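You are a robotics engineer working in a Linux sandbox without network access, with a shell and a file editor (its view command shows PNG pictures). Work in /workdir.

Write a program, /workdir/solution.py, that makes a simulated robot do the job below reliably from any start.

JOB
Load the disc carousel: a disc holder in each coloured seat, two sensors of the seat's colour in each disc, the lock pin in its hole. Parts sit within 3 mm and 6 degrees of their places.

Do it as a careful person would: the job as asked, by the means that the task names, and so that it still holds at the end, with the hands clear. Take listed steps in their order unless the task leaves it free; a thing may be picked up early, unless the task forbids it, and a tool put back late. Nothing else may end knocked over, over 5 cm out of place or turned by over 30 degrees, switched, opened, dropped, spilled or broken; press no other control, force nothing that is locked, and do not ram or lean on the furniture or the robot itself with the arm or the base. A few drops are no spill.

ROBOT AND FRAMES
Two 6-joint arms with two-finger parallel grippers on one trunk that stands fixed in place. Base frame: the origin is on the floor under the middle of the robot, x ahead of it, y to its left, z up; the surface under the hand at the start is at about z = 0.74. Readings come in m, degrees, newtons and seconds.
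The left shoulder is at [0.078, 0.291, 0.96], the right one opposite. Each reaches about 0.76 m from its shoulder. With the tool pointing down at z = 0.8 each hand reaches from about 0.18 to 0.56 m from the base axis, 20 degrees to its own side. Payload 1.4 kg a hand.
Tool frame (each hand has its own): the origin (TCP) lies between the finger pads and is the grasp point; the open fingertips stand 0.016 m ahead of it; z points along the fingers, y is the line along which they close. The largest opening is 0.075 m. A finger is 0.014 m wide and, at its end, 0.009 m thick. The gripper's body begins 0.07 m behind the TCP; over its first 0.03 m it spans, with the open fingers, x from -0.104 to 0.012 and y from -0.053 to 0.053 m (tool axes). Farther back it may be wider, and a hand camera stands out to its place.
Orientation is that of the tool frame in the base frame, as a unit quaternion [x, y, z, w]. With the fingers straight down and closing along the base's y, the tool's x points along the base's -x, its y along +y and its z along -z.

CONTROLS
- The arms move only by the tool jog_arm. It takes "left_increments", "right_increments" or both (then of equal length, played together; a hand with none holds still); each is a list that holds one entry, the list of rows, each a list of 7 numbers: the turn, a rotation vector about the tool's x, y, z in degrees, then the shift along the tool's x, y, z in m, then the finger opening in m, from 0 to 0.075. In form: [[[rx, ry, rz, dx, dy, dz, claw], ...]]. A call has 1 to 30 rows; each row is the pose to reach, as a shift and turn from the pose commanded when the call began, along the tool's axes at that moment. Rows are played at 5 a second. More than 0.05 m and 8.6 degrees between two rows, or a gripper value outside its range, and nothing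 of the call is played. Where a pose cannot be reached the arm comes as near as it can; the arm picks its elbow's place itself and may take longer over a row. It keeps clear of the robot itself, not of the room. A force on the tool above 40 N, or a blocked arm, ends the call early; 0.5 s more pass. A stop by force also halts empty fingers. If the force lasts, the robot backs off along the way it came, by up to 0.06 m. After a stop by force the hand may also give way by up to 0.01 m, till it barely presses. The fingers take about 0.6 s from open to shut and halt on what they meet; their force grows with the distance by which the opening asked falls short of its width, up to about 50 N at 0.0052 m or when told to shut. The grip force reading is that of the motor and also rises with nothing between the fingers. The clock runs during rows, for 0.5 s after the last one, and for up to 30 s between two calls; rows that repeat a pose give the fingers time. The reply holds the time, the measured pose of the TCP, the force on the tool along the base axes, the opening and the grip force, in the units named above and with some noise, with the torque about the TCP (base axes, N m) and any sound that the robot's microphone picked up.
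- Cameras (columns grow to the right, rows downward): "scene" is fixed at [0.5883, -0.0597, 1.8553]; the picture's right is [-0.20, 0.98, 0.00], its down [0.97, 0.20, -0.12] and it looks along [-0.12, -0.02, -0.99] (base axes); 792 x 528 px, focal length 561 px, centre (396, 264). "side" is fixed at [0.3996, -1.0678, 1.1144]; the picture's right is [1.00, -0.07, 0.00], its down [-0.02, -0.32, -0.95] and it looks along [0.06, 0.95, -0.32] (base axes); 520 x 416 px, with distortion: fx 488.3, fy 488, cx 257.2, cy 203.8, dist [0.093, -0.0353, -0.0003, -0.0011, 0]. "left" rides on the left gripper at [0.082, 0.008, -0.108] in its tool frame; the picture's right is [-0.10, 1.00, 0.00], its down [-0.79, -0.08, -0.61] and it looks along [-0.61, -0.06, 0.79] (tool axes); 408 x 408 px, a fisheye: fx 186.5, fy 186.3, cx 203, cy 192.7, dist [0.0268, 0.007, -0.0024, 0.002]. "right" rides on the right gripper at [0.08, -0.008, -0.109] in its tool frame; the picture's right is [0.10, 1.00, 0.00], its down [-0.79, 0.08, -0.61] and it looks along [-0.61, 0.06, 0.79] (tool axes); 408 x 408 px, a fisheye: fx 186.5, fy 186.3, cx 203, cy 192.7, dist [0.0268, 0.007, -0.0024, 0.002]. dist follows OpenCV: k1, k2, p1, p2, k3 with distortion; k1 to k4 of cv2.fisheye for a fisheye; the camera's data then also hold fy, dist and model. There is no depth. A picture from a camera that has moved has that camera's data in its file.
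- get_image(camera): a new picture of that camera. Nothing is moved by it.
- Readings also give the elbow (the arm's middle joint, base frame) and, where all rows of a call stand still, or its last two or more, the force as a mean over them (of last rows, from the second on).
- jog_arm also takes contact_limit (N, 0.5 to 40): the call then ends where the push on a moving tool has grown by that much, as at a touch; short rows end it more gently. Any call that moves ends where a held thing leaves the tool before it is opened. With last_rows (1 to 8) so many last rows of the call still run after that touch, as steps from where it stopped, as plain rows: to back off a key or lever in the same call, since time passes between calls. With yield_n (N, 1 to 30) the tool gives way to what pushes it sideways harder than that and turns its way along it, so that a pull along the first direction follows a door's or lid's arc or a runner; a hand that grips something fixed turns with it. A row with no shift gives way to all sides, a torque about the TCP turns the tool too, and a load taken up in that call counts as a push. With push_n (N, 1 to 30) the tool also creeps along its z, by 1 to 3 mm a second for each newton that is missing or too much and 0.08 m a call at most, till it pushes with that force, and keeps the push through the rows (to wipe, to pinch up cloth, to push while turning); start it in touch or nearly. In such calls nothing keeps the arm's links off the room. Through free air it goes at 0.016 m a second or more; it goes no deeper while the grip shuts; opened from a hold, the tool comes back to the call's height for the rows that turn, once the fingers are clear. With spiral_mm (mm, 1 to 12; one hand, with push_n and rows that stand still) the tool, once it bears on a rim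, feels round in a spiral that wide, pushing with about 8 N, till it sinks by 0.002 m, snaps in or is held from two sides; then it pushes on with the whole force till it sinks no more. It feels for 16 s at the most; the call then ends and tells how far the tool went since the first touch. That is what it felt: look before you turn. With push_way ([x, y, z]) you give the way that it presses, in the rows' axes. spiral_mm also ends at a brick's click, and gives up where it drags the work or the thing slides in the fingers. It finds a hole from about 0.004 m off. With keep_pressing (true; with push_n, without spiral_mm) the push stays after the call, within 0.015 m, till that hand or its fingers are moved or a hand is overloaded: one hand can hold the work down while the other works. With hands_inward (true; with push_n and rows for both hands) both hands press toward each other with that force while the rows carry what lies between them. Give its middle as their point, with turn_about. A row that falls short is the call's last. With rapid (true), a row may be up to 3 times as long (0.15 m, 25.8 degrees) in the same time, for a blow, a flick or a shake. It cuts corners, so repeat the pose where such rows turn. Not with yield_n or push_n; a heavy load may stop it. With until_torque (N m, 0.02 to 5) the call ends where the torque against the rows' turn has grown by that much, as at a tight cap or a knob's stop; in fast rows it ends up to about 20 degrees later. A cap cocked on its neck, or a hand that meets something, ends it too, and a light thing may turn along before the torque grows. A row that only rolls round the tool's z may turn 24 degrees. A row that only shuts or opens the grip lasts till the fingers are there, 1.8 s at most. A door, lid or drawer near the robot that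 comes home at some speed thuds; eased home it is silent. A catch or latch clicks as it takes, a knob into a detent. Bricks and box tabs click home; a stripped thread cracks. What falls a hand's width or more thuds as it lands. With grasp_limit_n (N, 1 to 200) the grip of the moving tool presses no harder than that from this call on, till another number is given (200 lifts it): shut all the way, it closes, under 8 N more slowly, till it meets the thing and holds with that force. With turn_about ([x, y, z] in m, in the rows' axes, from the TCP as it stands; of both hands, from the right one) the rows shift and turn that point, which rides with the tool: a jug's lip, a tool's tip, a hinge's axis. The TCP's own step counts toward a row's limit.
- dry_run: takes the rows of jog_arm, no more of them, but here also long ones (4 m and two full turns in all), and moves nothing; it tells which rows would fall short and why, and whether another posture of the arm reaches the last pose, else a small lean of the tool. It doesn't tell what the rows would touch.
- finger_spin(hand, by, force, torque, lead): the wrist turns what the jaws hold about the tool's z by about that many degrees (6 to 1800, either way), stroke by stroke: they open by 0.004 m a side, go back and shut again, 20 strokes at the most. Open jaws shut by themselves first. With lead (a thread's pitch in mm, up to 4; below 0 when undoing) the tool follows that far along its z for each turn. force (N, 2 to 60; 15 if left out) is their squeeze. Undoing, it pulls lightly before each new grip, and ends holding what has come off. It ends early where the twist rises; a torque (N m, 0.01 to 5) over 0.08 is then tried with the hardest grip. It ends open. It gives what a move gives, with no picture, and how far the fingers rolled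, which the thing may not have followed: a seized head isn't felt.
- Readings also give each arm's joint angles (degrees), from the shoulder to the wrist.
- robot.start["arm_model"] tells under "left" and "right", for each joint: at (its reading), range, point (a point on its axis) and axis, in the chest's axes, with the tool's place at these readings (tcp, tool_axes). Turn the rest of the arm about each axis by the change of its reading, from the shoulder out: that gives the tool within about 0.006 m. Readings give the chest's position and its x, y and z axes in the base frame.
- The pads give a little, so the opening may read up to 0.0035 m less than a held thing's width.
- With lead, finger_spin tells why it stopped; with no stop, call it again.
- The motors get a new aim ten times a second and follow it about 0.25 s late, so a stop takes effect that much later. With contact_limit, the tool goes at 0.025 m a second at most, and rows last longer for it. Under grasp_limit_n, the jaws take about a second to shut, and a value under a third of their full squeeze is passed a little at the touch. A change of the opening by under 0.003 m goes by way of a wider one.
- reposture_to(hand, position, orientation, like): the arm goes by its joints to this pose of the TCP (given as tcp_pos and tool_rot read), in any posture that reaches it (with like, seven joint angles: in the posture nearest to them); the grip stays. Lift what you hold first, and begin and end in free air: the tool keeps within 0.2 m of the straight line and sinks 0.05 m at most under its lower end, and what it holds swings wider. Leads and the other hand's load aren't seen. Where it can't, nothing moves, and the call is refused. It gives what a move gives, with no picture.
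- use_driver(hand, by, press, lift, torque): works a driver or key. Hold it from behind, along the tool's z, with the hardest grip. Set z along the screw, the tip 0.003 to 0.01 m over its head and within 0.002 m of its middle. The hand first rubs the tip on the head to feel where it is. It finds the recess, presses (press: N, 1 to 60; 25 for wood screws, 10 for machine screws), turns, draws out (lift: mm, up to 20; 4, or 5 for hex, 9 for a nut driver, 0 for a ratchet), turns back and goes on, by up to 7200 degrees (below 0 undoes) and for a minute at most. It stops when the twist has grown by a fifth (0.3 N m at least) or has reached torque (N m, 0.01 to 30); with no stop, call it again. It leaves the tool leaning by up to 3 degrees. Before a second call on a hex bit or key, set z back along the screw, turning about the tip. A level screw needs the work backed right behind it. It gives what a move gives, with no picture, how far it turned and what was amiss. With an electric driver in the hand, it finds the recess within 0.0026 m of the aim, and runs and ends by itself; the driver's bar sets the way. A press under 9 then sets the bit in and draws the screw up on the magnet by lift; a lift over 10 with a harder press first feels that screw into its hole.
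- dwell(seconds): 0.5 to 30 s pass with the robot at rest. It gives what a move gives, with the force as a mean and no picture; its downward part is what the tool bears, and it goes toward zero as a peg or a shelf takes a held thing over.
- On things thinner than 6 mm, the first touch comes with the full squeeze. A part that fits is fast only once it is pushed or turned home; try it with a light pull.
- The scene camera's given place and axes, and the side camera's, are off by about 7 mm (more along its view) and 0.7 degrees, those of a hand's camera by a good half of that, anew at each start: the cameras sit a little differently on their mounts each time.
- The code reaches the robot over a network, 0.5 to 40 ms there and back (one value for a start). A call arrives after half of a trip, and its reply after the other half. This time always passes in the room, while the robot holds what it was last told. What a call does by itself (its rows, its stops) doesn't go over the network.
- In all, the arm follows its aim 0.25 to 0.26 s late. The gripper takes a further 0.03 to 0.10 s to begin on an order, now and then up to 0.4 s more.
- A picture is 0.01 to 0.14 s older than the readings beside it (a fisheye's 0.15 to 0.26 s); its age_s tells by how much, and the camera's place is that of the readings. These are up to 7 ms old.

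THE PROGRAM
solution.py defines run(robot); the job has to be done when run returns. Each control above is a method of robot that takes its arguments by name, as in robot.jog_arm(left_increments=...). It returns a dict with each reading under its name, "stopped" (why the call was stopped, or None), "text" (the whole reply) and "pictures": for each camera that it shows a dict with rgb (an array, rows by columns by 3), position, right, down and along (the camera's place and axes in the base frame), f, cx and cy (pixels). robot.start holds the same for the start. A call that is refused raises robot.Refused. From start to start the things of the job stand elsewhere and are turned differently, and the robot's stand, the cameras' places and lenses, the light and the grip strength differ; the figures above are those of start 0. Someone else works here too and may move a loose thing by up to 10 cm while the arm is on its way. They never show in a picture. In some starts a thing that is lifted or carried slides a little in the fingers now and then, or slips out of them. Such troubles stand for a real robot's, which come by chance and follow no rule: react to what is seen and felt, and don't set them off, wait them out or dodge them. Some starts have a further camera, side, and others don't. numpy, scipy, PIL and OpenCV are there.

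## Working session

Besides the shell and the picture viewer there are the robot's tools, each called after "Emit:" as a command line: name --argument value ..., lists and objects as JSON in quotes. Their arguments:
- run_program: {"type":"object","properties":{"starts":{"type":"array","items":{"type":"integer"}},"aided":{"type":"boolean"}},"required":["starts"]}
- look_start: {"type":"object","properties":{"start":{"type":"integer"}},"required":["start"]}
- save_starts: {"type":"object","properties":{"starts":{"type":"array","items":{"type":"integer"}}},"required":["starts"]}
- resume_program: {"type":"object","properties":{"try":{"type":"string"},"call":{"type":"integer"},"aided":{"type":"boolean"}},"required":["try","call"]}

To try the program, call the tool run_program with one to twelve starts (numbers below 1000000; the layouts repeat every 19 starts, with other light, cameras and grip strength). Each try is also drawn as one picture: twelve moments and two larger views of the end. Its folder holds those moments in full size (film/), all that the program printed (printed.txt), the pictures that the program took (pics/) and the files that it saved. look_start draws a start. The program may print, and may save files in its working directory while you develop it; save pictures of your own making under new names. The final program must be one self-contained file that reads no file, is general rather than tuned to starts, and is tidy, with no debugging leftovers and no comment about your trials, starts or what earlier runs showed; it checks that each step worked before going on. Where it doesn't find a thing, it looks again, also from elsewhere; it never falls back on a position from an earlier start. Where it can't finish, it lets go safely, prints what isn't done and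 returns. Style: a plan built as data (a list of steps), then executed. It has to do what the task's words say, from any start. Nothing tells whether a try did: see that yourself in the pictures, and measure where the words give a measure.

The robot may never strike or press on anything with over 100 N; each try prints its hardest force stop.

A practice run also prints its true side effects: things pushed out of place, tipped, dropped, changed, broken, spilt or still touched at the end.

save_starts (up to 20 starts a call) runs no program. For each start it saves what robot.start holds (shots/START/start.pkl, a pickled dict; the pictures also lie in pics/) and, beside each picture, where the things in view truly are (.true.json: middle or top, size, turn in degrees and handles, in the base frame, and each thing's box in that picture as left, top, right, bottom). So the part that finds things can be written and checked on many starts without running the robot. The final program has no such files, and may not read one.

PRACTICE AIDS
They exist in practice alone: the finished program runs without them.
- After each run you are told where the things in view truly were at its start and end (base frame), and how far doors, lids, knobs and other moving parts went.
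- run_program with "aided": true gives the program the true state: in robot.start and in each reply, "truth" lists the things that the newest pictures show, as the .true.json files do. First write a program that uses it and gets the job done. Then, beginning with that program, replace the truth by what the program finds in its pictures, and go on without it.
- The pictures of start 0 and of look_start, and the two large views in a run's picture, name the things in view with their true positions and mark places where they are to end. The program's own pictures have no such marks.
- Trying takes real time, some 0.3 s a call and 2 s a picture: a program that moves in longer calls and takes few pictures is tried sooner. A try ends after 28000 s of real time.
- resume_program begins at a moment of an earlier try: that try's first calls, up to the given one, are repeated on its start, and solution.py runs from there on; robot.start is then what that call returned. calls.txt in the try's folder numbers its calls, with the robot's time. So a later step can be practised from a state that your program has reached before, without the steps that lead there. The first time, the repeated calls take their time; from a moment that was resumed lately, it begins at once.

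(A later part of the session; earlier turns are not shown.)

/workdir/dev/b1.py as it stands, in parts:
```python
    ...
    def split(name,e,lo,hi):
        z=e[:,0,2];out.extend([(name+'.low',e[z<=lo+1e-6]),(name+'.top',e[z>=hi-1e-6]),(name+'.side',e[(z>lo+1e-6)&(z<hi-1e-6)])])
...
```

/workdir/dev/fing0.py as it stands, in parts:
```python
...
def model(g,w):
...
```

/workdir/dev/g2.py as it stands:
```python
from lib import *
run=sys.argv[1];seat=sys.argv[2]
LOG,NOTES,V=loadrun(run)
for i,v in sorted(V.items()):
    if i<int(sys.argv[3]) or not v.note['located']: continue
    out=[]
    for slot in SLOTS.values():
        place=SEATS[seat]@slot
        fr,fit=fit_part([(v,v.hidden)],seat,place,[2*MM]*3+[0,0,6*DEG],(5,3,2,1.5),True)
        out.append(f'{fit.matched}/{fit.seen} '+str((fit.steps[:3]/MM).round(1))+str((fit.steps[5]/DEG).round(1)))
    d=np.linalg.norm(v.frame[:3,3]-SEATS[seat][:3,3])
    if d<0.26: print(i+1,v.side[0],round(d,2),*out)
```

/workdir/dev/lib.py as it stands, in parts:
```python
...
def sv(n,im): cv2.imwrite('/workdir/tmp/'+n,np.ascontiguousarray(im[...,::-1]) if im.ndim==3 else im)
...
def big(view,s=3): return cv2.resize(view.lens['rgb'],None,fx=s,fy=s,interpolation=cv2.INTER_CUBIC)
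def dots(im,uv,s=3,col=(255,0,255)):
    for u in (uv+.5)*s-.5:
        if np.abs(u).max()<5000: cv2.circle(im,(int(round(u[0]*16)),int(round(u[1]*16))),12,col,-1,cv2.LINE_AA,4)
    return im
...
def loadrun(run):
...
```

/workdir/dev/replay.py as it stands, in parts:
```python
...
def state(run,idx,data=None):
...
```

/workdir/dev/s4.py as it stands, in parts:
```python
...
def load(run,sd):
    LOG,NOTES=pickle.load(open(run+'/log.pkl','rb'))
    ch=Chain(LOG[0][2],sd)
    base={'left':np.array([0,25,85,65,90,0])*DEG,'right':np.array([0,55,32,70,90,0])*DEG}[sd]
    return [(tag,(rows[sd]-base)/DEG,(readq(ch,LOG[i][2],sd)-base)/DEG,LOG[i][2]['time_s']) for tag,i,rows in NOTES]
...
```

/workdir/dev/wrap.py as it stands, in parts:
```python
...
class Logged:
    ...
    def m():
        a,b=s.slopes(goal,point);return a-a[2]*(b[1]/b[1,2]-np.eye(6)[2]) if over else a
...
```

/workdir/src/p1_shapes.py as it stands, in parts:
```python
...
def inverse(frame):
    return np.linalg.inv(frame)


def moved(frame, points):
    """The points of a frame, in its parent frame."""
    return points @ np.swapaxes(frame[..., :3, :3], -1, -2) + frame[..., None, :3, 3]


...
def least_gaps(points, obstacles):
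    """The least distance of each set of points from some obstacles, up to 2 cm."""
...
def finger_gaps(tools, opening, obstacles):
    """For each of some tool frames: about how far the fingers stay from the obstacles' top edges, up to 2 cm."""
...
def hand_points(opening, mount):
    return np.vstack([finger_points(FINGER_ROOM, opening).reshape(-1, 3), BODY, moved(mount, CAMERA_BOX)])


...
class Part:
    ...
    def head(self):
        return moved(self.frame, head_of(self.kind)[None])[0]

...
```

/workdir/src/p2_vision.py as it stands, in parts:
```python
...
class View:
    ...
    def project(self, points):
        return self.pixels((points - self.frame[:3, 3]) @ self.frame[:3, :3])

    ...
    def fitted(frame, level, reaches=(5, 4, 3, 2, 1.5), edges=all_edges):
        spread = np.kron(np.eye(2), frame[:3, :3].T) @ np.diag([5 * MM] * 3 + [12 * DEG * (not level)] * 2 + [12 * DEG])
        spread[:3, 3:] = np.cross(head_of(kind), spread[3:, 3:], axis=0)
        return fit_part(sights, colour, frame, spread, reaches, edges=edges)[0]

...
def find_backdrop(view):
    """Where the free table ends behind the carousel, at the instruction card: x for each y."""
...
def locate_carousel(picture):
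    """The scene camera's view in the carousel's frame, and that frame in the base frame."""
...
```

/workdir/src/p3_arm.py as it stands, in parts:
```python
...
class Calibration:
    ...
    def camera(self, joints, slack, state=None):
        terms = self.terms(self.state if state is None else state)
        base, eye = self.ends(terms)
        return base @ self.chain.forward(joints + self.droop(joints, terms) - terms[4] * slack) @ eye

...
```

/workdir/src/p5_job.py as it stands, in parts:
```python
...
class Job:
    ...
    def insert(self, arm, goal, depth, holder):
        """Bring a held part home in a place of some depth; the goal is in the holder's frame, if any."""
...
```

```bash
cd /workdir; L=runs/038_start46/log.txt; awk '/STEP red sensor in the outer/,/STEP yellow sensor in the inner/' $L | cut -c1-170 | head -42; OMP_NUM_THREADS=1 python3 dev/g2.py 038_46 green 520 | head -24; cat dev/v2.py; cat dev/replay.py
```

```text
 527 STEP red sensor in the outer slot loose 4
 527  TAKE right red[-181.0 -38.0 29.0]30/0.93 ROUGH tilt 0 w [22.0] pad [0.0 0.0 33.0] skew [0. 0.] cost 17.9 last False
 531   look r True 36 0.84 tip moved [0.2 -0.7 -0.2] q [43, 9, 131, 42, 90, 62]
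 531     refit red 17/17 [0.2 0.2 -0.0][0.0 0.0 -0.8] at [-181.0 -37.7 -0.0] 29.1
 532   line z [59.0] miss [0.5 -0.4 -1.1] F [0.7, -0.4, 1.2]
 534   look r False 22 0.88 tip moved [-0.2 0.4 0.1] q [44, 15, 135, 33, 91, 62]
 534     refit red 0/0 [0.0 0.0 0.0][0.0 0.0 0.0] at [-181.0 -37.7 -0.0] 29.1
 534   settle True 0 [0.2 -0.0 -0.9] -> [0.2 -0.0 -0.9][-0.3 -0.1 -0.2]
 535   line z [43.0] miss [0.2 0.4 -0.5] F [-0.6, 0.7, 1.8]
 535   settle True 0 [0.2 0.4 -0.5] -> [0.2 0.4 -0.5][-0.1 0.1 0.1]
 537   look r False 19 0.9 tip moved [0.1 -0.0 -0.3] q [44, 18, 136, 29, 90, 62]
 537     refit red 0/0 [0.0 0.0 0.0][0.0 0.0 0.0] at [-181.0 -37.7 -0.0] 29.1
 538   grip [0.0 8.9] 50.0
 538   held off [-0.1 0.1 0.9][-0.0 -0.0 45.0]
 539   line z [77.1] miss [-2.1 -1.4 -0.6] F [-0.7, 1.0, -2.7]
 539  DOWN red[-120.0 195.0 29.0]0/0.00 tilt 0
 544   look r False 10 0.83 tip moved [-0.0 -0.0 -0.0] q [59, 50, 73, 59, 90, 107]
 544     refit red 43/58 [0.0 -0.2 0.1][-0.0 0.0 -0.0] at [-122.6 197.7 26.0] 44.9
 545   line z [50.0] miss [0.8 -0.7 0.3] F [-0.6, 1.0, 2.1]
 547   look r False 0 0.0 tip moved [0.1 0.1 -0.0] q [59, 51, 75, 56, 90, 106]
 547     refit red 44/58 [-0.0 -0.0 0.0][0.0 -0.0 0.0] at [-119.1 194.4 8.3] 45.4
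 548   settle True 1 [1.0 -0.7 3.3] -> [-0.8 -0.8 -0.9][-0.4 0.3 0.1]
 549   line z [38.5] miss [0.1 2.2 3.8] F [1.0, 1.5, 3.2]
 551   look r False 0 0.0 tip moved [0.1 0.1 0.1] q [59, 52, 75, 54, 90, 107]
 551     refit red 41/58 [0.0 -0.0 0.0][-0.0 0.0 -0.0] at [-119.9 197.5 0.4] 44.8
 552   grip [38.0 38.1] 0.1
 553   line z [77.4] miss [-0.6 -1.7 -3.6] F [-0.4, -0.3, -1.9]
 555   look r False 18 0.72 tip moved [-0.0 -0.1 -0.3] q [59, 49, 72, 60, 90, 107]
 555     refit red 58/58 [0.3 -0.6 0.2][0.0 0.0 -0.6] at [-119.2 197.3 0.2] 44.2
 558  TAKE left red[-119.2 197.3 29.2]44/0.00  tilt 0 w [25.1] pad [0.0 0.0 32.0] skew [0. 0.] cost 1.0 last True
 562   look l True 110 0.99 tip moved [0.1 0.5 0.1] q [33, 9, 131, 37, 90, 77]
 562     refit red 58/58 [-0.0 0.0 -0.0][0.0 0.0 -0.1] at [-119.6 197.2 -0.0] 44.5
 563   line z [59.0] miss [-0.1 -0.2 -1.6] F [0.2, 1.0, 1.8]
 565   look l True 62 1.05 tip moved [-0.0 0.1 -0.2] q [33, 15, 134, 29, 90, 77]
 565     refit red 58/58 [-0.2 0.2 -0.0][0.0 0.0 0.3] at [-119.9 197.2 -0.0] 44.8
 565   settle True 0 [0.1 -0.1 -1.8] -> [0.1 -0.1 -1.8][0.2 0.2 -0.0]
 566   line z [42.0] miss [0.0 0.2 -0.4] F [0.8, 0.2, 1.1]
 566   settle True 0 [0.0 0.2 -0.4] -> [0.0 0.2 -0.4][0.2 0.2 -0.0]
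 568   look l True 53 0.98 tip moved [-0.1 -0.1 -0.1] q [33, 17, 135, 25, 90, 78]
 568     refit red 58/58 [-0.1 0.1 -0.0][0.0 0.0 -0.1] at [-120.0 197.3 -0.0] 44.7
 569   grip [0.0 24.2] 49.8
 569   held off [-0.1 0.0 0.4][0.0 0.0 0.0]
524 r 0.21 58/58 [ 0.6  1.5 -1. ]0.1 29/31 [0.6 0.2 0. ]0.2
528 r 0.23 58/58 [ 0.4  1.1 -0.6]-0.3 57/58 [ 1.   0.8 -0.3]0.2
532 r 0.24 4/5 [ 0.3  0.1 -0.3]0.5 27/27 [0.8 0.8 0. ]0.6
566 l 0.26 0/0 [0. 0. 0.]0.0 0/0 [0. 0. 0.]0.0
569 l 0.25 0/0 [0. 0. 0.]0.0 0/0 [0. 0. 0.]0.0
575 l 0.22 0/0 [0. 0. 0.]0.0 0/0 [0. 0. 0.]0.0
578 l 0.21 0/0 [0. 0. 0.]0.0 0/0 [0. 0. 0.]0.0
585 l 0.2 0/0 [0. 0. 0.]0.0 0/0 [0. 0. 0.]0.0
589 l 0.22 0/0 [0. 0. 0.]0.0 0/0 [0. 0. 0.]0.0
607 r 0.25 56/58 [2.7 0.8 0.9]6.4 54/58 [1.6 2.6 1.1]6.1
610 r 0.23 57/58 [2.7 1.1 0.8]6.8 56/58 [1.5 2.3 1.2]6.1
616 r 0.22 54/58 [2.9 1.7 0.1]6.7 57/58 [1.5 2.1 0.9]5.9
620 r 0.25 56/58 [2.8 1.3 0.4]7.4 56/58 [1.7 2.5 1. ]5.6
624 r 0.18 0/0 [0. 0. 0.]0.0 0/0 [0. 0. 0.]0.0
627 r 0.15 0/0 [0. 0. 0.]0.0 0/0 [0. 0. 0.]0.0
630 r 0.14 0/0 [0. 0. 0.]0.0 0/0 [0. 0. 0.]0.0
638 r 0.13 0/0 [0. 0. 0.]0.0 0/0 [0. 0. 0.]0.0
649 r 0.14 0/0 [0. 0. 0.]0.0 0/0 [0. 0. 0.]0.0
667 r 0.2 58/58 [ 1.6 -0.7  3.1]7.9 53/58 [1.8 2.8 0.7]7.7
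670 r 0.19 58/58 [ 1.8 -0.7  2.5]8.1 45/58 [1.3 2.8 1. ]6.7
675 r 0.18 58/58 [ 1.5 -0.7  2.8]8.1 36/58 [-0.   2.6  1. ]0.3
679 r 0.21 58/58 [ 1.6 -0.7  3. ]7.8 58/58 [1.9 2.9 0.6]8.0
683 r 0.23 0/0 [0. 0. 0.]0.0 0/0 [0. 0. 0.]0.0
687 r 0.24 52/58 [ 0.5 -0.8 -0.6]4.3 48/58 [0.8 2.7 0.3]3.5
from lib import *
# v2.py scale half RUN:idx ...
s,half=int(sys.argv[1]),int(sys.argv[2]);ims=[];C={}
for a in sys.argv[3:]:
    r,i=a.split(':');i=int(i)
    if r not in C: C[r]=loadrun(r)[2]
    v=C[r][i]
    centre=None
    if v.refits and half<200: centre=v.project(Part(v.refits[-1][0],v.refits[-1][1]['frame']).head[None])[0]
    for b in crop(v,s,half,centre=centre):
        b=b.copy();cv2.putText(b,a,(3,14),0,0.5,(255,255,0),1);ims.append(b)
n=min(len(ims),max(2,1700//(2*half*s)//2*2));ims+=[ims[0]*0]*(-len(ims)%n)
sv('a.png',np.vstack([np.hstack(ims[i:i+n]) for i in range(0,len(ims),n)]))
from lib import *
import types
def state(run,idx,data=None):
    LOG,NOTES,V=data or loadrun(run);C=[d for k,i,s,d in NOTES if k=='take'][0]['carousel']
    robot=types.SimpleNamespace(start=LOG[0][2],Refused=KeyError);job=Job(robot)
    for a in job.arms:
        a.model.carousel=C;v=V[max(i for i in V if i<=idx and V[i].side==a.side)]
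        a.model.state=v.note['state'];a.mount=v.note['mount'];a.joints=v.note['q']
    p=[dict(l[2]['pictures']['scene']) for l in LOG[1:] if l[0]=='get_image' and l[1]['camera']=='scene'][0]
    p['rgb']=cv2.imdecode(p['rgb'],1)
    view,_=locate_carousel(p);job.scene_frame=view.frame;job.planner=Planner(job.arms,find_backdrop(view));job.floor=find_floor(view)
    d=[d for k,i,s,d in NOTES if k in('take','hunt') and i<=idx+1][-1]
    job.loose=[Part(c,f) for c,f in d['parts']];job.fitted={k:Part(*x) for k,x in d['fitted'].items()}
    return job,LOG,NOTES,V
```

```bash
cd /workdir; cat dev/path.py | head -40; L=runs/038_start46/log.txt; awk '/STEP red sensor in the outer/,/STEP yellow sensor in the outer/' $L | cut -c1-170 | sed -n 43,95p
```

```text
from replay import *
run,lo,hi=sys.argv[1],int(sys.argv[2]),int(sys.argv[3])
job,LOG,NOTES,V=state(run,lo)
for k,i,s,d in NOTES:
    if k=='send' and lo<=i<=hi:
        a=job.arms[s=='right'];print('send',i,s)
        for q in [d['q0'],*d['cmds']]:
            cam=a.model.camera(q,np.zeros(6));t=cam@inverse(a.mount);_,pts,_=a.chain.links(q);pts=moved(inverse(a.model.carousel),pts)
            print('  ',(q/DEG).round().astype(int),'tcp',(t[:3,3]*1000).round(),'cam',(cam[:3,3]*1000).round(),'tilt',round(np.arccos(-t[2,2])/DEG),'wrist',(pts[3]*1000).round(),(pts[4]*1000).round())
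 570   line z [76.6] miss [-0.8 1.4 0.0] F [-0.9, -0.7, -2.8]
 570  PUT [31.7 99.9 57.0]
 574   look l True 187 1.0 tip moved [-0.0 0.0 0.3] q [33, 37, 81, 59, 90, 105]
 574     refit red 55/58 [-0.1 -0.0 -0.1][0.0 0.0 -0.0] at [32.6 99.2 88.5] 72.2
 574     refit black 29/33 [-0.1 -0.1 -0.0][0.0 0.0 -0.3] at [27.8 87.4 46.0] 71.9
 575   line z [113.6] miss [0.2 0.3 -0.6] F [-0.3, -0.1, 0.2]
 577   look l True 159 0.99 tip moved [-0.2 -0.4 0.1] q [33, 38, 83, 57, 90, 104]
 577     refit red 52/58 [0.1 -0.0 0.0][0.0 -0.0 -0.0] at [31.8 99.8 71.6] 71.8
 577     refit black 14/22 [0.1 0.0 0.0][0.0 0.0 -0.0] at [27.8 87.5 46.0] 71.9
 580   settle True 3 [-1.5 1.0 5.6] -> [0.2 0.0 4.2][0.3 0.3 -0.5]
 581   dip [7.7] moved [-2.1 1.5 -8.4] F [-1.0, -0.4, -0.7]
 582   press [8.7 0.0] moved [1.1 -0.6 -4.9] F [1.1, 0.0, 3.7]
 584   look l True 137 1.02 tip moved [-0.1 -0.2 0.6] q [33, 40, 83, 55, 90, 104]
 584     refit red 54/58 [-0.0 0.0 -0.0][0.0 0.0 0.0] at [32.0 99.7 57.3] 71.4
 584     refit black 10/18 [0.0 0.0 0.0][0.0 0.0 0.0] at [27.8 87.5 46.0] 71.9
 585   grip [41.1 40.8] 0.0
 586   line z [134.1] miss [-1.6 1.2 -2.0] F [-0.8, 0.2, -1.5]
 588   look l True 195 0.98 tip moved [0.0 0.1 -0.9] q [33, 38, 79, 62, 90, 104]
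 588     refit red 58/58 [0.3 -0.2 0.0][0.0 0.0 -0.0] at [32.3 99.9 57.0] 71.3
 588   sits red off [0.2 -0.5 0.0][0.0 0.0 -0.6]
 588 STEP yellow sensor in the inner slot loose 3
 590  TAKE right yel[-136.4 -344.4 29.0]23/0.87  tilt 8 w [25.1] pad [0.0 0.0 32.9] skew [0. 0.] cost 1.1 last True
 594   look r True 61 0.82 tip moved [0.0 0.0 0.1] q [-27, 3, 138, 37, 85, -47]
 594     refit yellow 58/58 [-0.0 0.0 -0.0][0.0 0.0 0.0] at [-135.9 -343.9 -0.0] 24.7
 595   line z [58.9] miss [0.0 -0.4 -0.9] F [0.0, -0.4, 3.5]
 597   look r True 51 0.76 tip moved [0.2 -0.1 0.0] q [-26, 9, 142, 28, 86, -48]
 597     refit yellow 57/58 [-0.3 0.0 -0.0][0.0 0.0 0.2] at [-136.2 -344.0 -0.0] 25.0
 597   settle True 0 [0.4 -0.4 -0.9] -> [0.4 -0.4 -0.9][0.1 0.5 0.1]
 598   line z [42.8] miss [0.1 0.2 -0.3] F [0.6, -0.2, 2.2]
 598   settle True 0 [0.1 0.2 -0.3] -> [0.1 0.2 -0.3][0.2 0.2 0.0]
 600   look r True 52 0.8 tip moved [-0.4 0.1 -0.1] q [-26, 12, 143, 23, 85, -49]
 600     refit yellow 56/58 [-0.4 0.2 -0.0][0.0 0.0 0.4] at [-136.6 -343.9 -0.0] 25.4
 601   grip [0.0 24.3] 50.2
 601   held off [-0.1 0.0 0.4][0.0 -0.1 0.0]
 602   line z [77.3] miss [-1.7 1.1 -0.1] F [0.3, 0.8, -2.3]
 602  PUT [-64.1 47.0 57.0]
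 606   look r True 161 0.96 tip moved [0.6 -0.0 -0.0] q [44, 28, 94, 58, 98, 82]
 606     refit yellow 55/58 [-0.2 0.0 -0.2][0.0 -0.0 0.0] at [-64.0 48.4 87.5] -35.6
 606     refit black 102/103 [-0.3 -0.2 0.0][0.0 0.0 -0.1] at [-74.3 54.5 46.0] 144.4
 607   line z [114.5] miss [0.6 0.2 -0.0] F [-0.8, 0.5, 2.1]
 609   look r True 150 0.96 tip moved [-0.4 0.3 -0.1] q [43, 30, 96, 55, 98, 81]
 609     refit yellow 54/58 [-0.0 0.0 -0.0][0.0 0.0 -0.0] at [-63.6 47.4 71.9] -35.4
 609     refit black 94/95 [-0.0 -0.0 0.0][0.0 0.0 0.0] at [-74.3 54.5 46.0] 144.5
 611   settle True 2 [-1.5 -1.1 5.9] -> [-0.1 0.3 3.7][-0.4 0.5 -0.5]
 612   dip [7.2] moved [-2.3 -2.2 -8.2] F [0.1, -0.6, 0.2]
 613   press [8.5 0.0] moved [0.6 1.0 -4.8] F [0.4, -0.2, 5.1]
 615   look r True 138 0.93 tip moved [0.1 -0.4 0.1] q [43, 32, 96, 54, 98, 82]
 615     refit yellow 57/58 [0.0 0.0 0.0][-0.0 -0.0 0.0] at [-64.4 46.6 56.9] -36.0
 615     refit black 85/85 [0.0 0.6 -0.0][0.0 0.0 -0.3] at [-74.6 54.1 46.0] 144.2
 616   grip [41.1 41.3] 0.0
 617   line z [134.4] miss [-1.1 -1.9 -1.6] F [-0.6, -0.4, -2.6]
 619   look r True 156 0.95 tip moved [-0.2 0.2 -0.1] q [43, 29, 92, 61, 98, 82]
 619     refit yellow 58/58 [0.3 0.5 0.0][0.0 0.0 0.4] at [-63.9 46.9 57.0] -35.6
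```

```bash
cd /workdir; cat > dev/path2.py <<'E'
from replay import *
run,lo,hi=sys.argv[1],int(sys.argv[2]),int(sys.argv[3])
job,LOG,NOTES,V=state(run,lo)
obs=[p.obstacle for p in job.fitted.values()];names=list(job.fitted)
for k,i,s,d in NOTES:
    if k=='send' and lo<=i<=hi:
        a=job.arms[s=='right'];qs=np.array([d['q0'],*d['cmds'],d['q']])
        qs=np.vstack([np.linspace(x,y,8) for x,y in zip(qs[:-1],qs[1:])])
        tools=a.model.camera(qs,np.zeros(6))@inverse(a.mount)
        pts=moved(tools,hand_points(d['width'],a.mount))
        g=np.array([np.minimum(least_gaps(pts,[o]),finger_gaps(tools,d['width'],[o])) for o in obs])
        o,r=np.unravel_index(g.argmin(),g.shape)
        if g.min()<0.0199: print(i,s,len(d['cmds']),names[o],round(g.min()*1000,1),'row',r/8,(tools[r,:3,3]*1000).round(),'w',round(d['width']*1000),'in tool',(moved(inverse(tools[r]),job.fitted[names[o]].head[None])[0]*1000).round())
E
OMP_NUM_THREADS=1 python3 dev/path2.py 038_46 528 607; OMP_NUM_THREADS=1 python3 dev/v2.py 2 204 038_46:530 038_46:533 038_46:536 038_46:605
```

```text
529 right 19 red sensor in the inner slot 11.9 row 0.0 [ 19.  74. 126.] w 32 in tool [ 1.  3. 40.]
533 right 6 green sensor in the outer slot 0.5 row 4.875 [-182.  -39.   55.] w 32 in tool [-100.    4.  -31.]
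534 right 2 green sensor in the outer slot 2.0 row 2.875 [-181.  -38.   58.] w 32 in tool [-99.   2. -28.]
536 right 4 disc holder in the green seat -0.8 row 2.875 [-183.  -39.   40.] w 32 in tool [-108.   15.  -19.]
537 right 2 green sensor in the outer slot 2.5 row 0.0 [-181.  -37.   42.] w 32 in tool [-98.   2. -44.]
539 right 1 green sensor in the outer slot -8.4 row 0.875 [-181.  -37.   42.] w 9 in tool [-98.   2. -44.]
540 right 6 green sensor in the outer slot -8.0 row 0.0 [-181.  -37.   42.] w 9 in tool [-98.   1. -44.]
542 right 21 green sensor in the outer slot 10.2 row 0.0 [-182.  -39.   77.] w 9 in tool [-100.    3.  -10.]
546 right 5 disc holder in the yellow seat 16.0 row 3.875 [-118.  191.   42.] w 9 in tool [-127.  -66.  -12.]
547 right 2 disc holder in the yellow seat 19.6 row 2.75 [-119.  195.   50.] w 9 in tool [-130.  -68.   -6.]
549 right 3 disc holder in the yellow seat 12.2 row 2.125 [-122.  195.   40.] w 9 in tool [-133.  -65.  -16.]
550 right 3 disc holder in the yellow seat 11.6 row 0.625 [-122.  194.   38.] w 9 in tool [-132.  -65.  -17.]
551 right 2 disc holder in the yellow seat 13.9 row 2.5 [-120.  198.   42.] w 9 in tool [-134.  -68.  -15.]
553 right 1 disc holder in the yellow seat 13.7 row 0.875 [-121.  198.   42.] w 38 in tool [-134.  -68.  -15.]
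554 right 6 disc holder in the yellow seat 13.8 row 0.0 [-120.  198.   42.] w 38 in tool [-134.  -68.  -15.]
572 left 18 red sensor in the inner slot 11.3 row 16.625 [ 30.  99. 124.] w 24 in tool [24. -2. 38.]
574 left 2 red sensor in the inner slot 17.6 row 0.0 [ 32.  99. 130.] w 24 in tool [25.  1. 44.]
576 left 4 red sensor in the inner slot 13.3 row 0.375 [ 32. 100. 125.] w 24 in tool [26.  0. 39.]
577 left 2 red sensor in the inner slot 13.7 row 2.875 [ 32. 100. 113.] w 24 in tool [26. -0. 27.]
579 left 3 red sensor in the inner slot 13.3 row 3.875 [ 32. 100. 109.] w 24 in tool [26.  0. 23.]
580 left 3 red sensor in the inner slot 12.3 row 0.875 [ 35.  98. 120.] w 24 in tool [25.  4. 34.]
581 left 3 red sensor in the inner slot 13.2 row 3.875 [ 33. 100. 112.] w 24 in tool [26.  1. 26.]
582 left 4 disc holder in the red seat 10.3 row 1.875 [ 30. 102.  97.] w 24 in tool [15. -4. 40.]
583 left 3 disc holder in the red seat 1.7 row 1.875 [ 31. 103.  88.] w 24 in tool [16. -2. 31.]
584 left 2 disc holder in the red seat 12.3 row 0.0 [ 33. 100.  98.] w 24 in tool [14.  0. 41.]
586 left 1 disc holder in the red seat 12.3 row 0.875 [ 33. 100.  98.] w 41 in tool [14.  0. 41.]
587 left 6 disc holder in the red seat 13.1 row 0.0 [ 33. 100.  99.] w 41 in tool [14.  0. 42.]
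588 left 2 red sensor in the inner slot 18.6 row 2.875 [ 31. 101. 132.] w 41 in tool [27. -2. 45.]
590 left 16 red sensor in the inner slot 18.6 row 0.0 [ 31. 101. 132.] w 41 in tool [27. -2. 45.]Traceback (most recent call last):
  File "/workdir/dev/v2.py", line 7, in <module>
    v=C[r][i]
      ~~~~^^^
KeyError: 530
```

View /workdir/tmp/a.png

```text
The path /workdir/tmp/a.png does not exist. Please provide a valid path.
```

```bash
cd /workdir; grep -E "TAKE|DRAG" runs/032_start35/log.txt | grep blu | cut -c1-200; cat dev/res.py; cat > tmp/q.py <<'E'
import sys;sys.path.insert(0,'dev')
from replay import *
for run in ('038_54','032_35'):
    job,LOG,NOTES,V=state(run,394 if run=='038_54' else 60)
    p=[dict(l[2]['pictures']['scene']) for l in LOG[1:] if l[0]=='get_image' and l[1]['camera']=='scene'][0]
    p['rgb']=cv2.imdecode(p['rgb'],1);view,_=locate_carousel(p)
    y,x=job.planner.backdrop;print(run,np.c_[y,x][::12].T*1000)
    im=dots(big(view,1),view.project(np.c_[x,y,0*x]),1)
    globals()['im'+run]=im
sv('a.png',np.hstack([im038_54,im032_35]))
E
OMP_NUM_THREADS=1 python3 tmp/q.py
```

```text
 506  TAKE right blu[43.0 -149.0 29.0]58/0.95  tilt -8 w [10.6] pad [0.0 -7.0 33.9] skew [0. 0.] cost 3.7 last True
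 554  TAKE right blu[261.3 -237.1 29.0]120/0.92 ROUGH tilt -8 w [25.0] pad [0.0 0.0 22.9] skew [0. 0.] cost 5.3 last False
 618  TAKE right blu[-49.7 196.7 29.0]91/0.81  tilt 0 w [25.1] pad [0.0 0.0 32.0] skew [0. 0.] cost 1.0 last True


# ---- dev resume: rebuild the job's state after call idx of an earlier run
import glob,types
def restore(robot,run,idx):
    L,N=pickle.load(open(glob.glob('/workdir/runs/'+run.replace('_','_start'))[0]+'/log.pkl','rb'))
    r=Logged(robot);r.start=L[0][2];LOG.append(('start',{},L[0][2],0));job=Job(r)
    C=[d for k,i,s,d in N if k=='take'][0]['carousel']
    for a in job.arms: a.model.carousel=C
    pic=[dict(l[2]['pictures']['scene']) for l in L[1:] if l[0]=='get_image' and l[1]['camera']=='scene'][0];pic['rgb']=cv2.imdecode(pic['rgb'],1)
    view,_=locate_carousel(pic);job.scene_frame=view.frame;job.planner=Planner(job.arms,find_backdrop(view))
    last=None
    for k,i,s,d in N:
        if i>idx+1: break
        a=job.arms[s=='right']
        if k=='look':
            if d['located']: a.model.learn(d['q'],d['slack'],d['frame'],d['fit'][1])
            a.mount=d['mount'];a.trim=d['frame']@inverse(a.model.camera(d['q'],d['slack']))
        if k=='send': a.joints,a.command,a.slack,a.opening,a.width=d['q'],d['cmds'][-1],d['slack'],d['opening'],d['width'];last=(a,i)
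        if k in('take','hunt'):
            job.loose=[Part(c,f,MM,0.9) for c,f in d['parts']];job.fitted={n:Part(c,f,MM,0.9) for n,(c,f) in d['fitted'].items()}
            for b in job.arms: b.held=None
        if k=='take': job.taken=d
        if k=='put':
            a.held=Part(job.taken['colour'],d['held']);job.loose=[p for p in job.loose if not np.allclose(p.frame,job.taken['frame'])]
        if k=='sight': a.held.frame=d['held']
    for a in job.arms:
        lastcall=max([i for i in range(1,idx+1) if a.side+'_increments' in L[i][1] or L[i][1].get('hand')==a.side])
        if L[lastcall][0]=='reposture_to': a.command=a.joints;a.read(L[lastcall][2])
    return job
def run(robot):
    try: experiment(robot)
    except Exception: print(traceback.format_exc(limit=-4))
    finally: finish()
038_54 [[-350. -326. -302. -278. -254. -230. -206. -182. -158. -134. -110.  -86.  -62.  -38.  -14.   10.   34.   58.   82.  106.  130.  154.  178.  202.  226.  250.  274.  298.  322.  346.]
 [ 498.  498.  336.  304.  248.  236.  212.  212.  212.  212.  212.  212.  214.  214.  214.  216.  216.  216.  216.  218.  218.  218.  220.  220.  220.  498.  498.  498.  498.  498.]]Traceback (most recent call last):
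  File "/workdir/tmp/q.py", line 4, in <module>
    job,LOG,NOTES,V=state(run,394 if run=='038_54' else 60)
                    ~~~~~^^^^^^^^^^^^^^^^^^^^^^^^^^^^^^^^^^
  File "/workdir/dev/replay.py", line 12, in state
    d=[d for k,i,s,d in NOTES if k in('take','hunt') and i<=idx+1][-1]
      ~~~~~~~~~~~~~~~~~~~~~~~~~~~~~~~~~~~~~~~~~~~~~~~~~~~~~~~~~~~~^^^^
IndexError: list index out of range
```

View /workdir/tmp/a.png

```text
The path /workdir/tmp/a.png does not exist. Please provide a valid path.
```

```bash
cd /workdir; sed -i 's/else 60/else 554/' tmp/q.py; OMP_NUM_THREADS=1 python3 tmp/q.py
```

```text
038_54 [[-350. -326. -302. -278. -254. -230. -206. -182. -158. -134. -110.  -86.  -62.  -38.  -14.   10.   34.   58.   82.  106.  130.  154.  178.  202.  226.  250.  274.  298.  322.  346.]
 [ 498.  498.  336.  304.  248.  236.  212.  212.  212.  212.  212.  212.  214.  214.  214.  216.  216.  216.  216.  218.  218.  218.  220.  220.  220.  498.  498.  498.  498.  498.]]
032_35 [[-350. -326. -302. -278. -254. -230. -206. -182. -158. -134. -110.  -86.  -62.  -38.  -14.   10.   34.   58.   82.  106.  130.  154.  178.  202.  226.  250.  274.  298.  322.  346.]
 [ 498.  498.  498.  498.  498.  280.  220.  220.  220.  220.  220.  220.  220.  220.  222.  222.  222.  222.  224.  224.  224.  226.  226.  226.  228.  312.  498.  498.  498.  300.]]
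```

View /workdir/tmp/a.png

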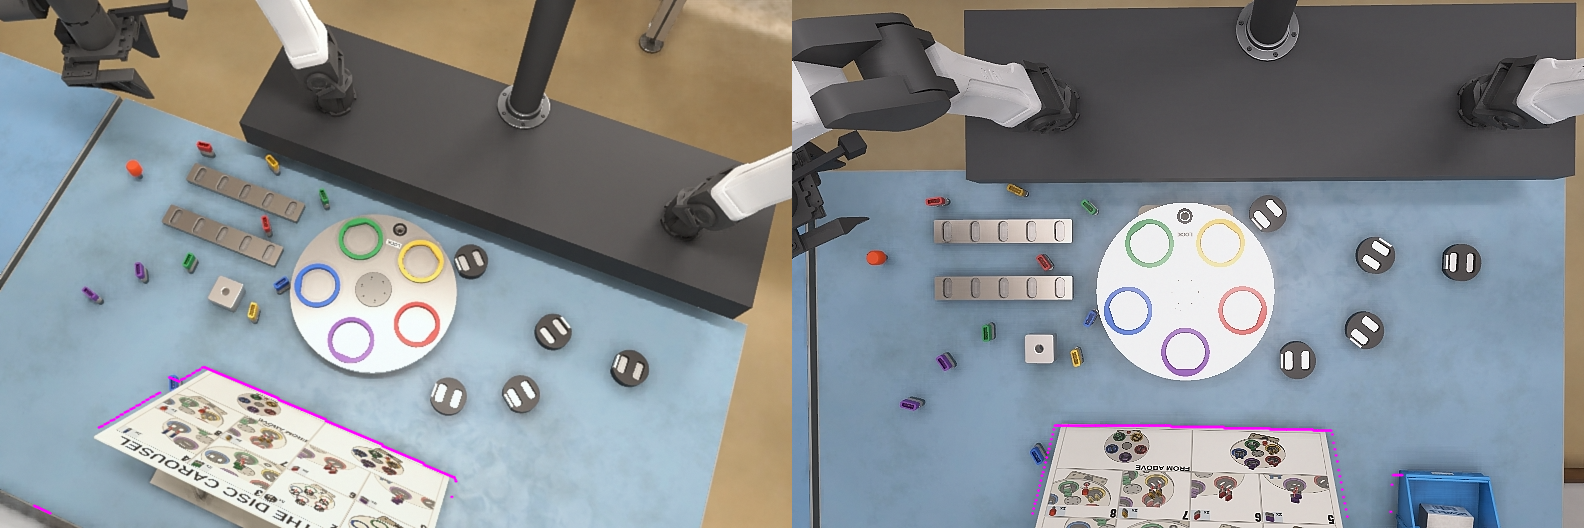

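```bash
cd /workdir; cat > dev/card.py <<'E'
from lib import *
import os
out={}
if os.path.exists('tmp/scenes.pkl'): out=pickle.load(open('tmp/scenes.pkl','rb'))
for f in sorted(glob.glob('runs/0[2-9][0-9]_*/log.pkl')):
    s=int(f.split('start')[1].split('/')[0])
    if s in out: continue
    try: LOG,NOTES=pickle.load(open(f,'rb'))
    except Exception: continue
    ps=[dict(l[2]['pictures']['scene']) for l in LOG[1:8] if l[0]=='get_image' and l[1]['camera']=='scene']
    if ps: out[s]=ps[0]
pickle.dump(out,open('tmp/scenes.pkl','wb'))
for s in sorted(out,key=lambda s:(s%19,s)):
    p=dict(out[s]);p['rgb']=cv2.imdecode(p['rgb'],1);view,C=locate_carousel(p)
    y,x=find_backdrop(view);m=x<x.min()+0.016
    print(s%19,s,'C',C[:2,3].round(2),'x',round(x.min()*1000),'y',round(y[m].min()*1000),round(y[m].max()*1000),'gaps',int((~m[(y>y[m].min())&(y<y[m].max())]).sum()),'below .4:',round(y[x<0.4].min()*1000),round(y[x<0.4].max()*1000))
E
OMP_NUM_THREADS=1 python3 dev/card.py
```

```text
0 0 C [ 0.49 -0.13] x 240 y 40 264 gaps 0 below .4: -208 348
0 38 C [ 0.47 -0.13] x 238 y 26 272 gaps 0 below .4: -180 348
0 57 C [ 0.48 -0.12] x 242 y 34 268 gaps 0 below .4: -180 348
1 39 C [ 0.37 -0.03] x 250 y -34 204 gaps 0 below .4: -260 348
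1 58 C [ 0.4  -0.02] x 246 y -36 210 gaps 0 below .4: -242 348
2 2 C [ 0.44 -0.02] x 264 y -236 214 gaps 0 below .4: -280 348
2 40 C [ 0.43 -0.03] x 264 y -238 216 gaps 0 below .4: -284 348
2 59 C [ 0.43 -0.01] x 264 y -234 214 gaps 0 below .4: -276 348
3 41 C [ 0.38 -0.06] x 194 y -42 138 gaps 0 below .4: -314 348
3 60 C [ 0.37 -0.07] x 200 y -48 124 gaps 0 below .4: -332 348
4 23 C [ 0.38 -0.16] x 226 y -268 184 gaps 0 below .4: -300 348
4 42 C [ 0.35 -0.17] x 224 y -276 180 gaps 0 below .4: -350 182
4 61 C [ 0.37 -0.17] x 222 y -272 178 gaps 0 below .4: -350 178
5 5 C [ 0.43 -0.14] x 224 y -310 144 gaps 0 below .4: -310 348
5 43 C [ 0.44 -0.12] x 224 y -312 142 gaps 0 below .4: -318 348
5 62 C [ 0.42 -0.12] x 226 y -316 136 gaps 0 below .4: -344 348
6 25 C [ 0.39 -0.06] x 200 y -158 290 gaps 0 below .4: -212 348
7 26 C [ 0.36 -0.17] x 238 y 50 254 gaps 0 below .4: -194 348
7 45 C [ 0.39 -0.18] x 244 y 54 242 gaps 0 below .4: -224 348
8 27 C [ 0.37 -0.08] x 210 y -158 286 gaps 0 below .4: -192 348
8 46 C [ 0.38 -0.07] x 214 y -158 290 gaps 0 below .4: -190 348
9 9 C [ 0.47 -0.03] x 186 y -134 60 gaps 0 below .4: -230 348
9 28 C [ 0.49 -0.02] x 192 y -134 60 gaps 0 below .4: -218 348
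9 47 C [ 0.49 -0.02] x 192 y -136 60 gaps 0 below .4: -226 348
10 48 C [ 0.38 -0.08] x 240 y -262 180 gaps 0 below .4: -290 348
10 67 C [ 0.38 -0.08] x 236 y -262 184 gaps 0 below .4: -284 348
11 11 C [0.42 0.04] x 234 y -58 246 gaps 0 below .4: -210 348
11 30 C [0.43 0.02] x 232 y -52 238 gaps 0 below .4: -210 348
11 49 C [0.41 0.04] x 232 y -74 230 gaps 0 below .4: -240 348
12 12 C [ 0.48 -0.04] x 216 y -316 -40 gaps 0 below .4: -350 348
12 31 C [ 0.49 -0.03] x 208 y -320 -62 gaps 0 below .4: -350 348
13 13 C [ 0.42 -0.09] x 262 y -192 258 gaps 0 below .4: -220 348
13 51 C [ 0.44 -0.06] x 264 y -186 262 gaps 0 below .4: -198 348
14 52 C [ 0.43 -0.01] x 232 y -146 42 gaps 0 below .4: -218 348
14 71 C [ 0.41 -0.01] x 228 y -146 38 gaps 0 below .4: -226 348
15 34 C [ 0.38 -0.11] x 256 y -22 240 gaps 0 below .4: -220 348
15 72 C [ 0.39 -0.12] x 258 y -10 238 gaps 0 below .4: -226 348
16 16 C [ 0.32 -0.14] x 214 y -208 232 gaps 0 below .4: -212 348
16 35 C [ 0.33 -0.12] x 220 y -218 236 gaps 0 below .4: -252 348
16 54 C [ 0.33 -0.12] x 212 y -222 230 gaps 0 below .4: -320 232
17 36 C [ 0.37 -0.12] x 250 y -44 270 gaps 0 below .4: -180 348
18 37 C [ 0.37 -0.12] x 232 y -324 -4 gaps 0 below .4: -350 348
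18 56 C [ 0.37 -0.13] x 234 y -326 8 gaps 0 below .4: -350 348
```

```bash
cd /workdir; L=runs/038_start54/log.txt; awk '$1>=434 && $1<=447' $L | cut -c1-170;  awk '$1>=556 && $1<=566' $L | cut -c1-170; OMP_NUM_THREADS=1 python3 dev/v2.py 4 50 038_54:438 038_54:441 038_54:560 038_54:563 2>&1 | tail -1; python3 - <<'E'
import sys;sys.path.insert(0,'/workdir/dev')
from lib import *
L,N,V=loadrun('038_54');print([i for i in V if 430<i<450 or 555<i<570])
E
```

```text
 434   look r True 53 0.98 tip moved [-2.0 0.0 -8.0] q [-10, 61, 32, 80, 91, -42]
 434   stray blu_[218.4 -227.2 5.5][1.0, 0.0, -0.0]/0.63
 434   stray blu_[218.4 -227.2 5.5][1.0, -0.0, -0.0]/0.63
 434   stray blu_[218.3 -227.2 5.5][-1.0, 0.0, -0.0]/0.63
 434  HUNT [162.5 -262.1 79.7] ['blue'] found ['blu_[218.4 -227.2 5.5][1.0, 0.0, -0.0]/0.63']
 434  TAKE right blu_[218.4 -227.2 5.5][1.0, 0.0, -0.0]/0.63  tilt 50 w [25.0] pad [7.7 0.0 40.2] skew [0. 0.] cost 16.9 last False
 439   look r False 0 0.0 tip moved [0.4 -0.1 0.5] q [-10, 29, 123, -23, 76, -12]
 439     refit blue 58/58 [-0.2 1.6 0.3][0.6 0.0 -0.0] at [246.6 -221.5 5.3] -43.8
 440   line z [32.5] miss [-0.7 -0.2 -0.5] F [0.7, 0.2, 2.8]
 442   look r False 0 0.0 tip moved [0.1 -0.0 0.3] q [-10, 36, 124, -32, 76, -13]
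 442     refit blue 16/58 [0.4 -0.4 -0.3][0.2 0.0 -0.0] at [246.9 -221.9 5.7] -43.8
 442 TROUBLE the part isn't where it was
 447   look r True 54 1.04 tip moved [-0.0 0.4 2.6] q [-10, 60, 31, 76, 91, -42]
 447  HUNT [198.7 -229.1 32.3] ['blue'] found []
 556   look r True 64 1.02 tip moved [-1.9 0.5 -0.4] q [-10, 60, 32, 81, 91, -42]
 556   stray blu_[216.5 -227.8 5.5][1.0, 0.0, -0.0]/0.64
 556   stray blu_[216.0 -227.8 5.5][-1.0, -0.0, 0.0]/0.67
 556   stray blu_[215.9 -227.8 5.5][-1.0, -0.0, 0.0]/0.67
 556  HUNT [192.6 -226.1 88.8] ['blue'] found ['blu_[215.9 -227.8 5.5][-1.0, -0.0, 0.0]/0.67']
 556  TAKE right blu_[215.9 -227.8 5.5][-1.0, -0.0, 0.0]/0.67  tilt 50 w [25.0] pad [-7.7 0.0 40.2] skew [0. 0.] cost 26.9 last False
 561   look r False 0 0.0 tip moved [1.0 -0.3 0.0] q [-9, 29, 124, -25, 78, -11]
 561     refit blue 53/58 [0.7 -1.5 0.9][-1.4 -0.0 0.0] at [243.7 -223.2 4.8] 169.0
 562   line z [32.0] miss [0.5 0.3 -1.2] F [0.6, 0.1, 2.6]
 564   look r False 0 0.0 tip moved [-0.0 0.4 0.5] q [-10, 36, 125, -33, 77, -12]
 564     refit blue 16/58 [0.2 0.1 0.1][0.3 0.0 -0.0] at [243.6 -223.3 4.6] 168.9
 564 TROUBLE the part isn't where it was
KeyError: 438
[434, 439, 442, 447, 556, 561, 564, 569]
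```

```bash
cd /workdir; OMP_NUM_THREADS=1 python3 dev/v2.py 4 50 038_54:434 038_54:439 038_54:442 038_54:564
```

```text
(no output)
```

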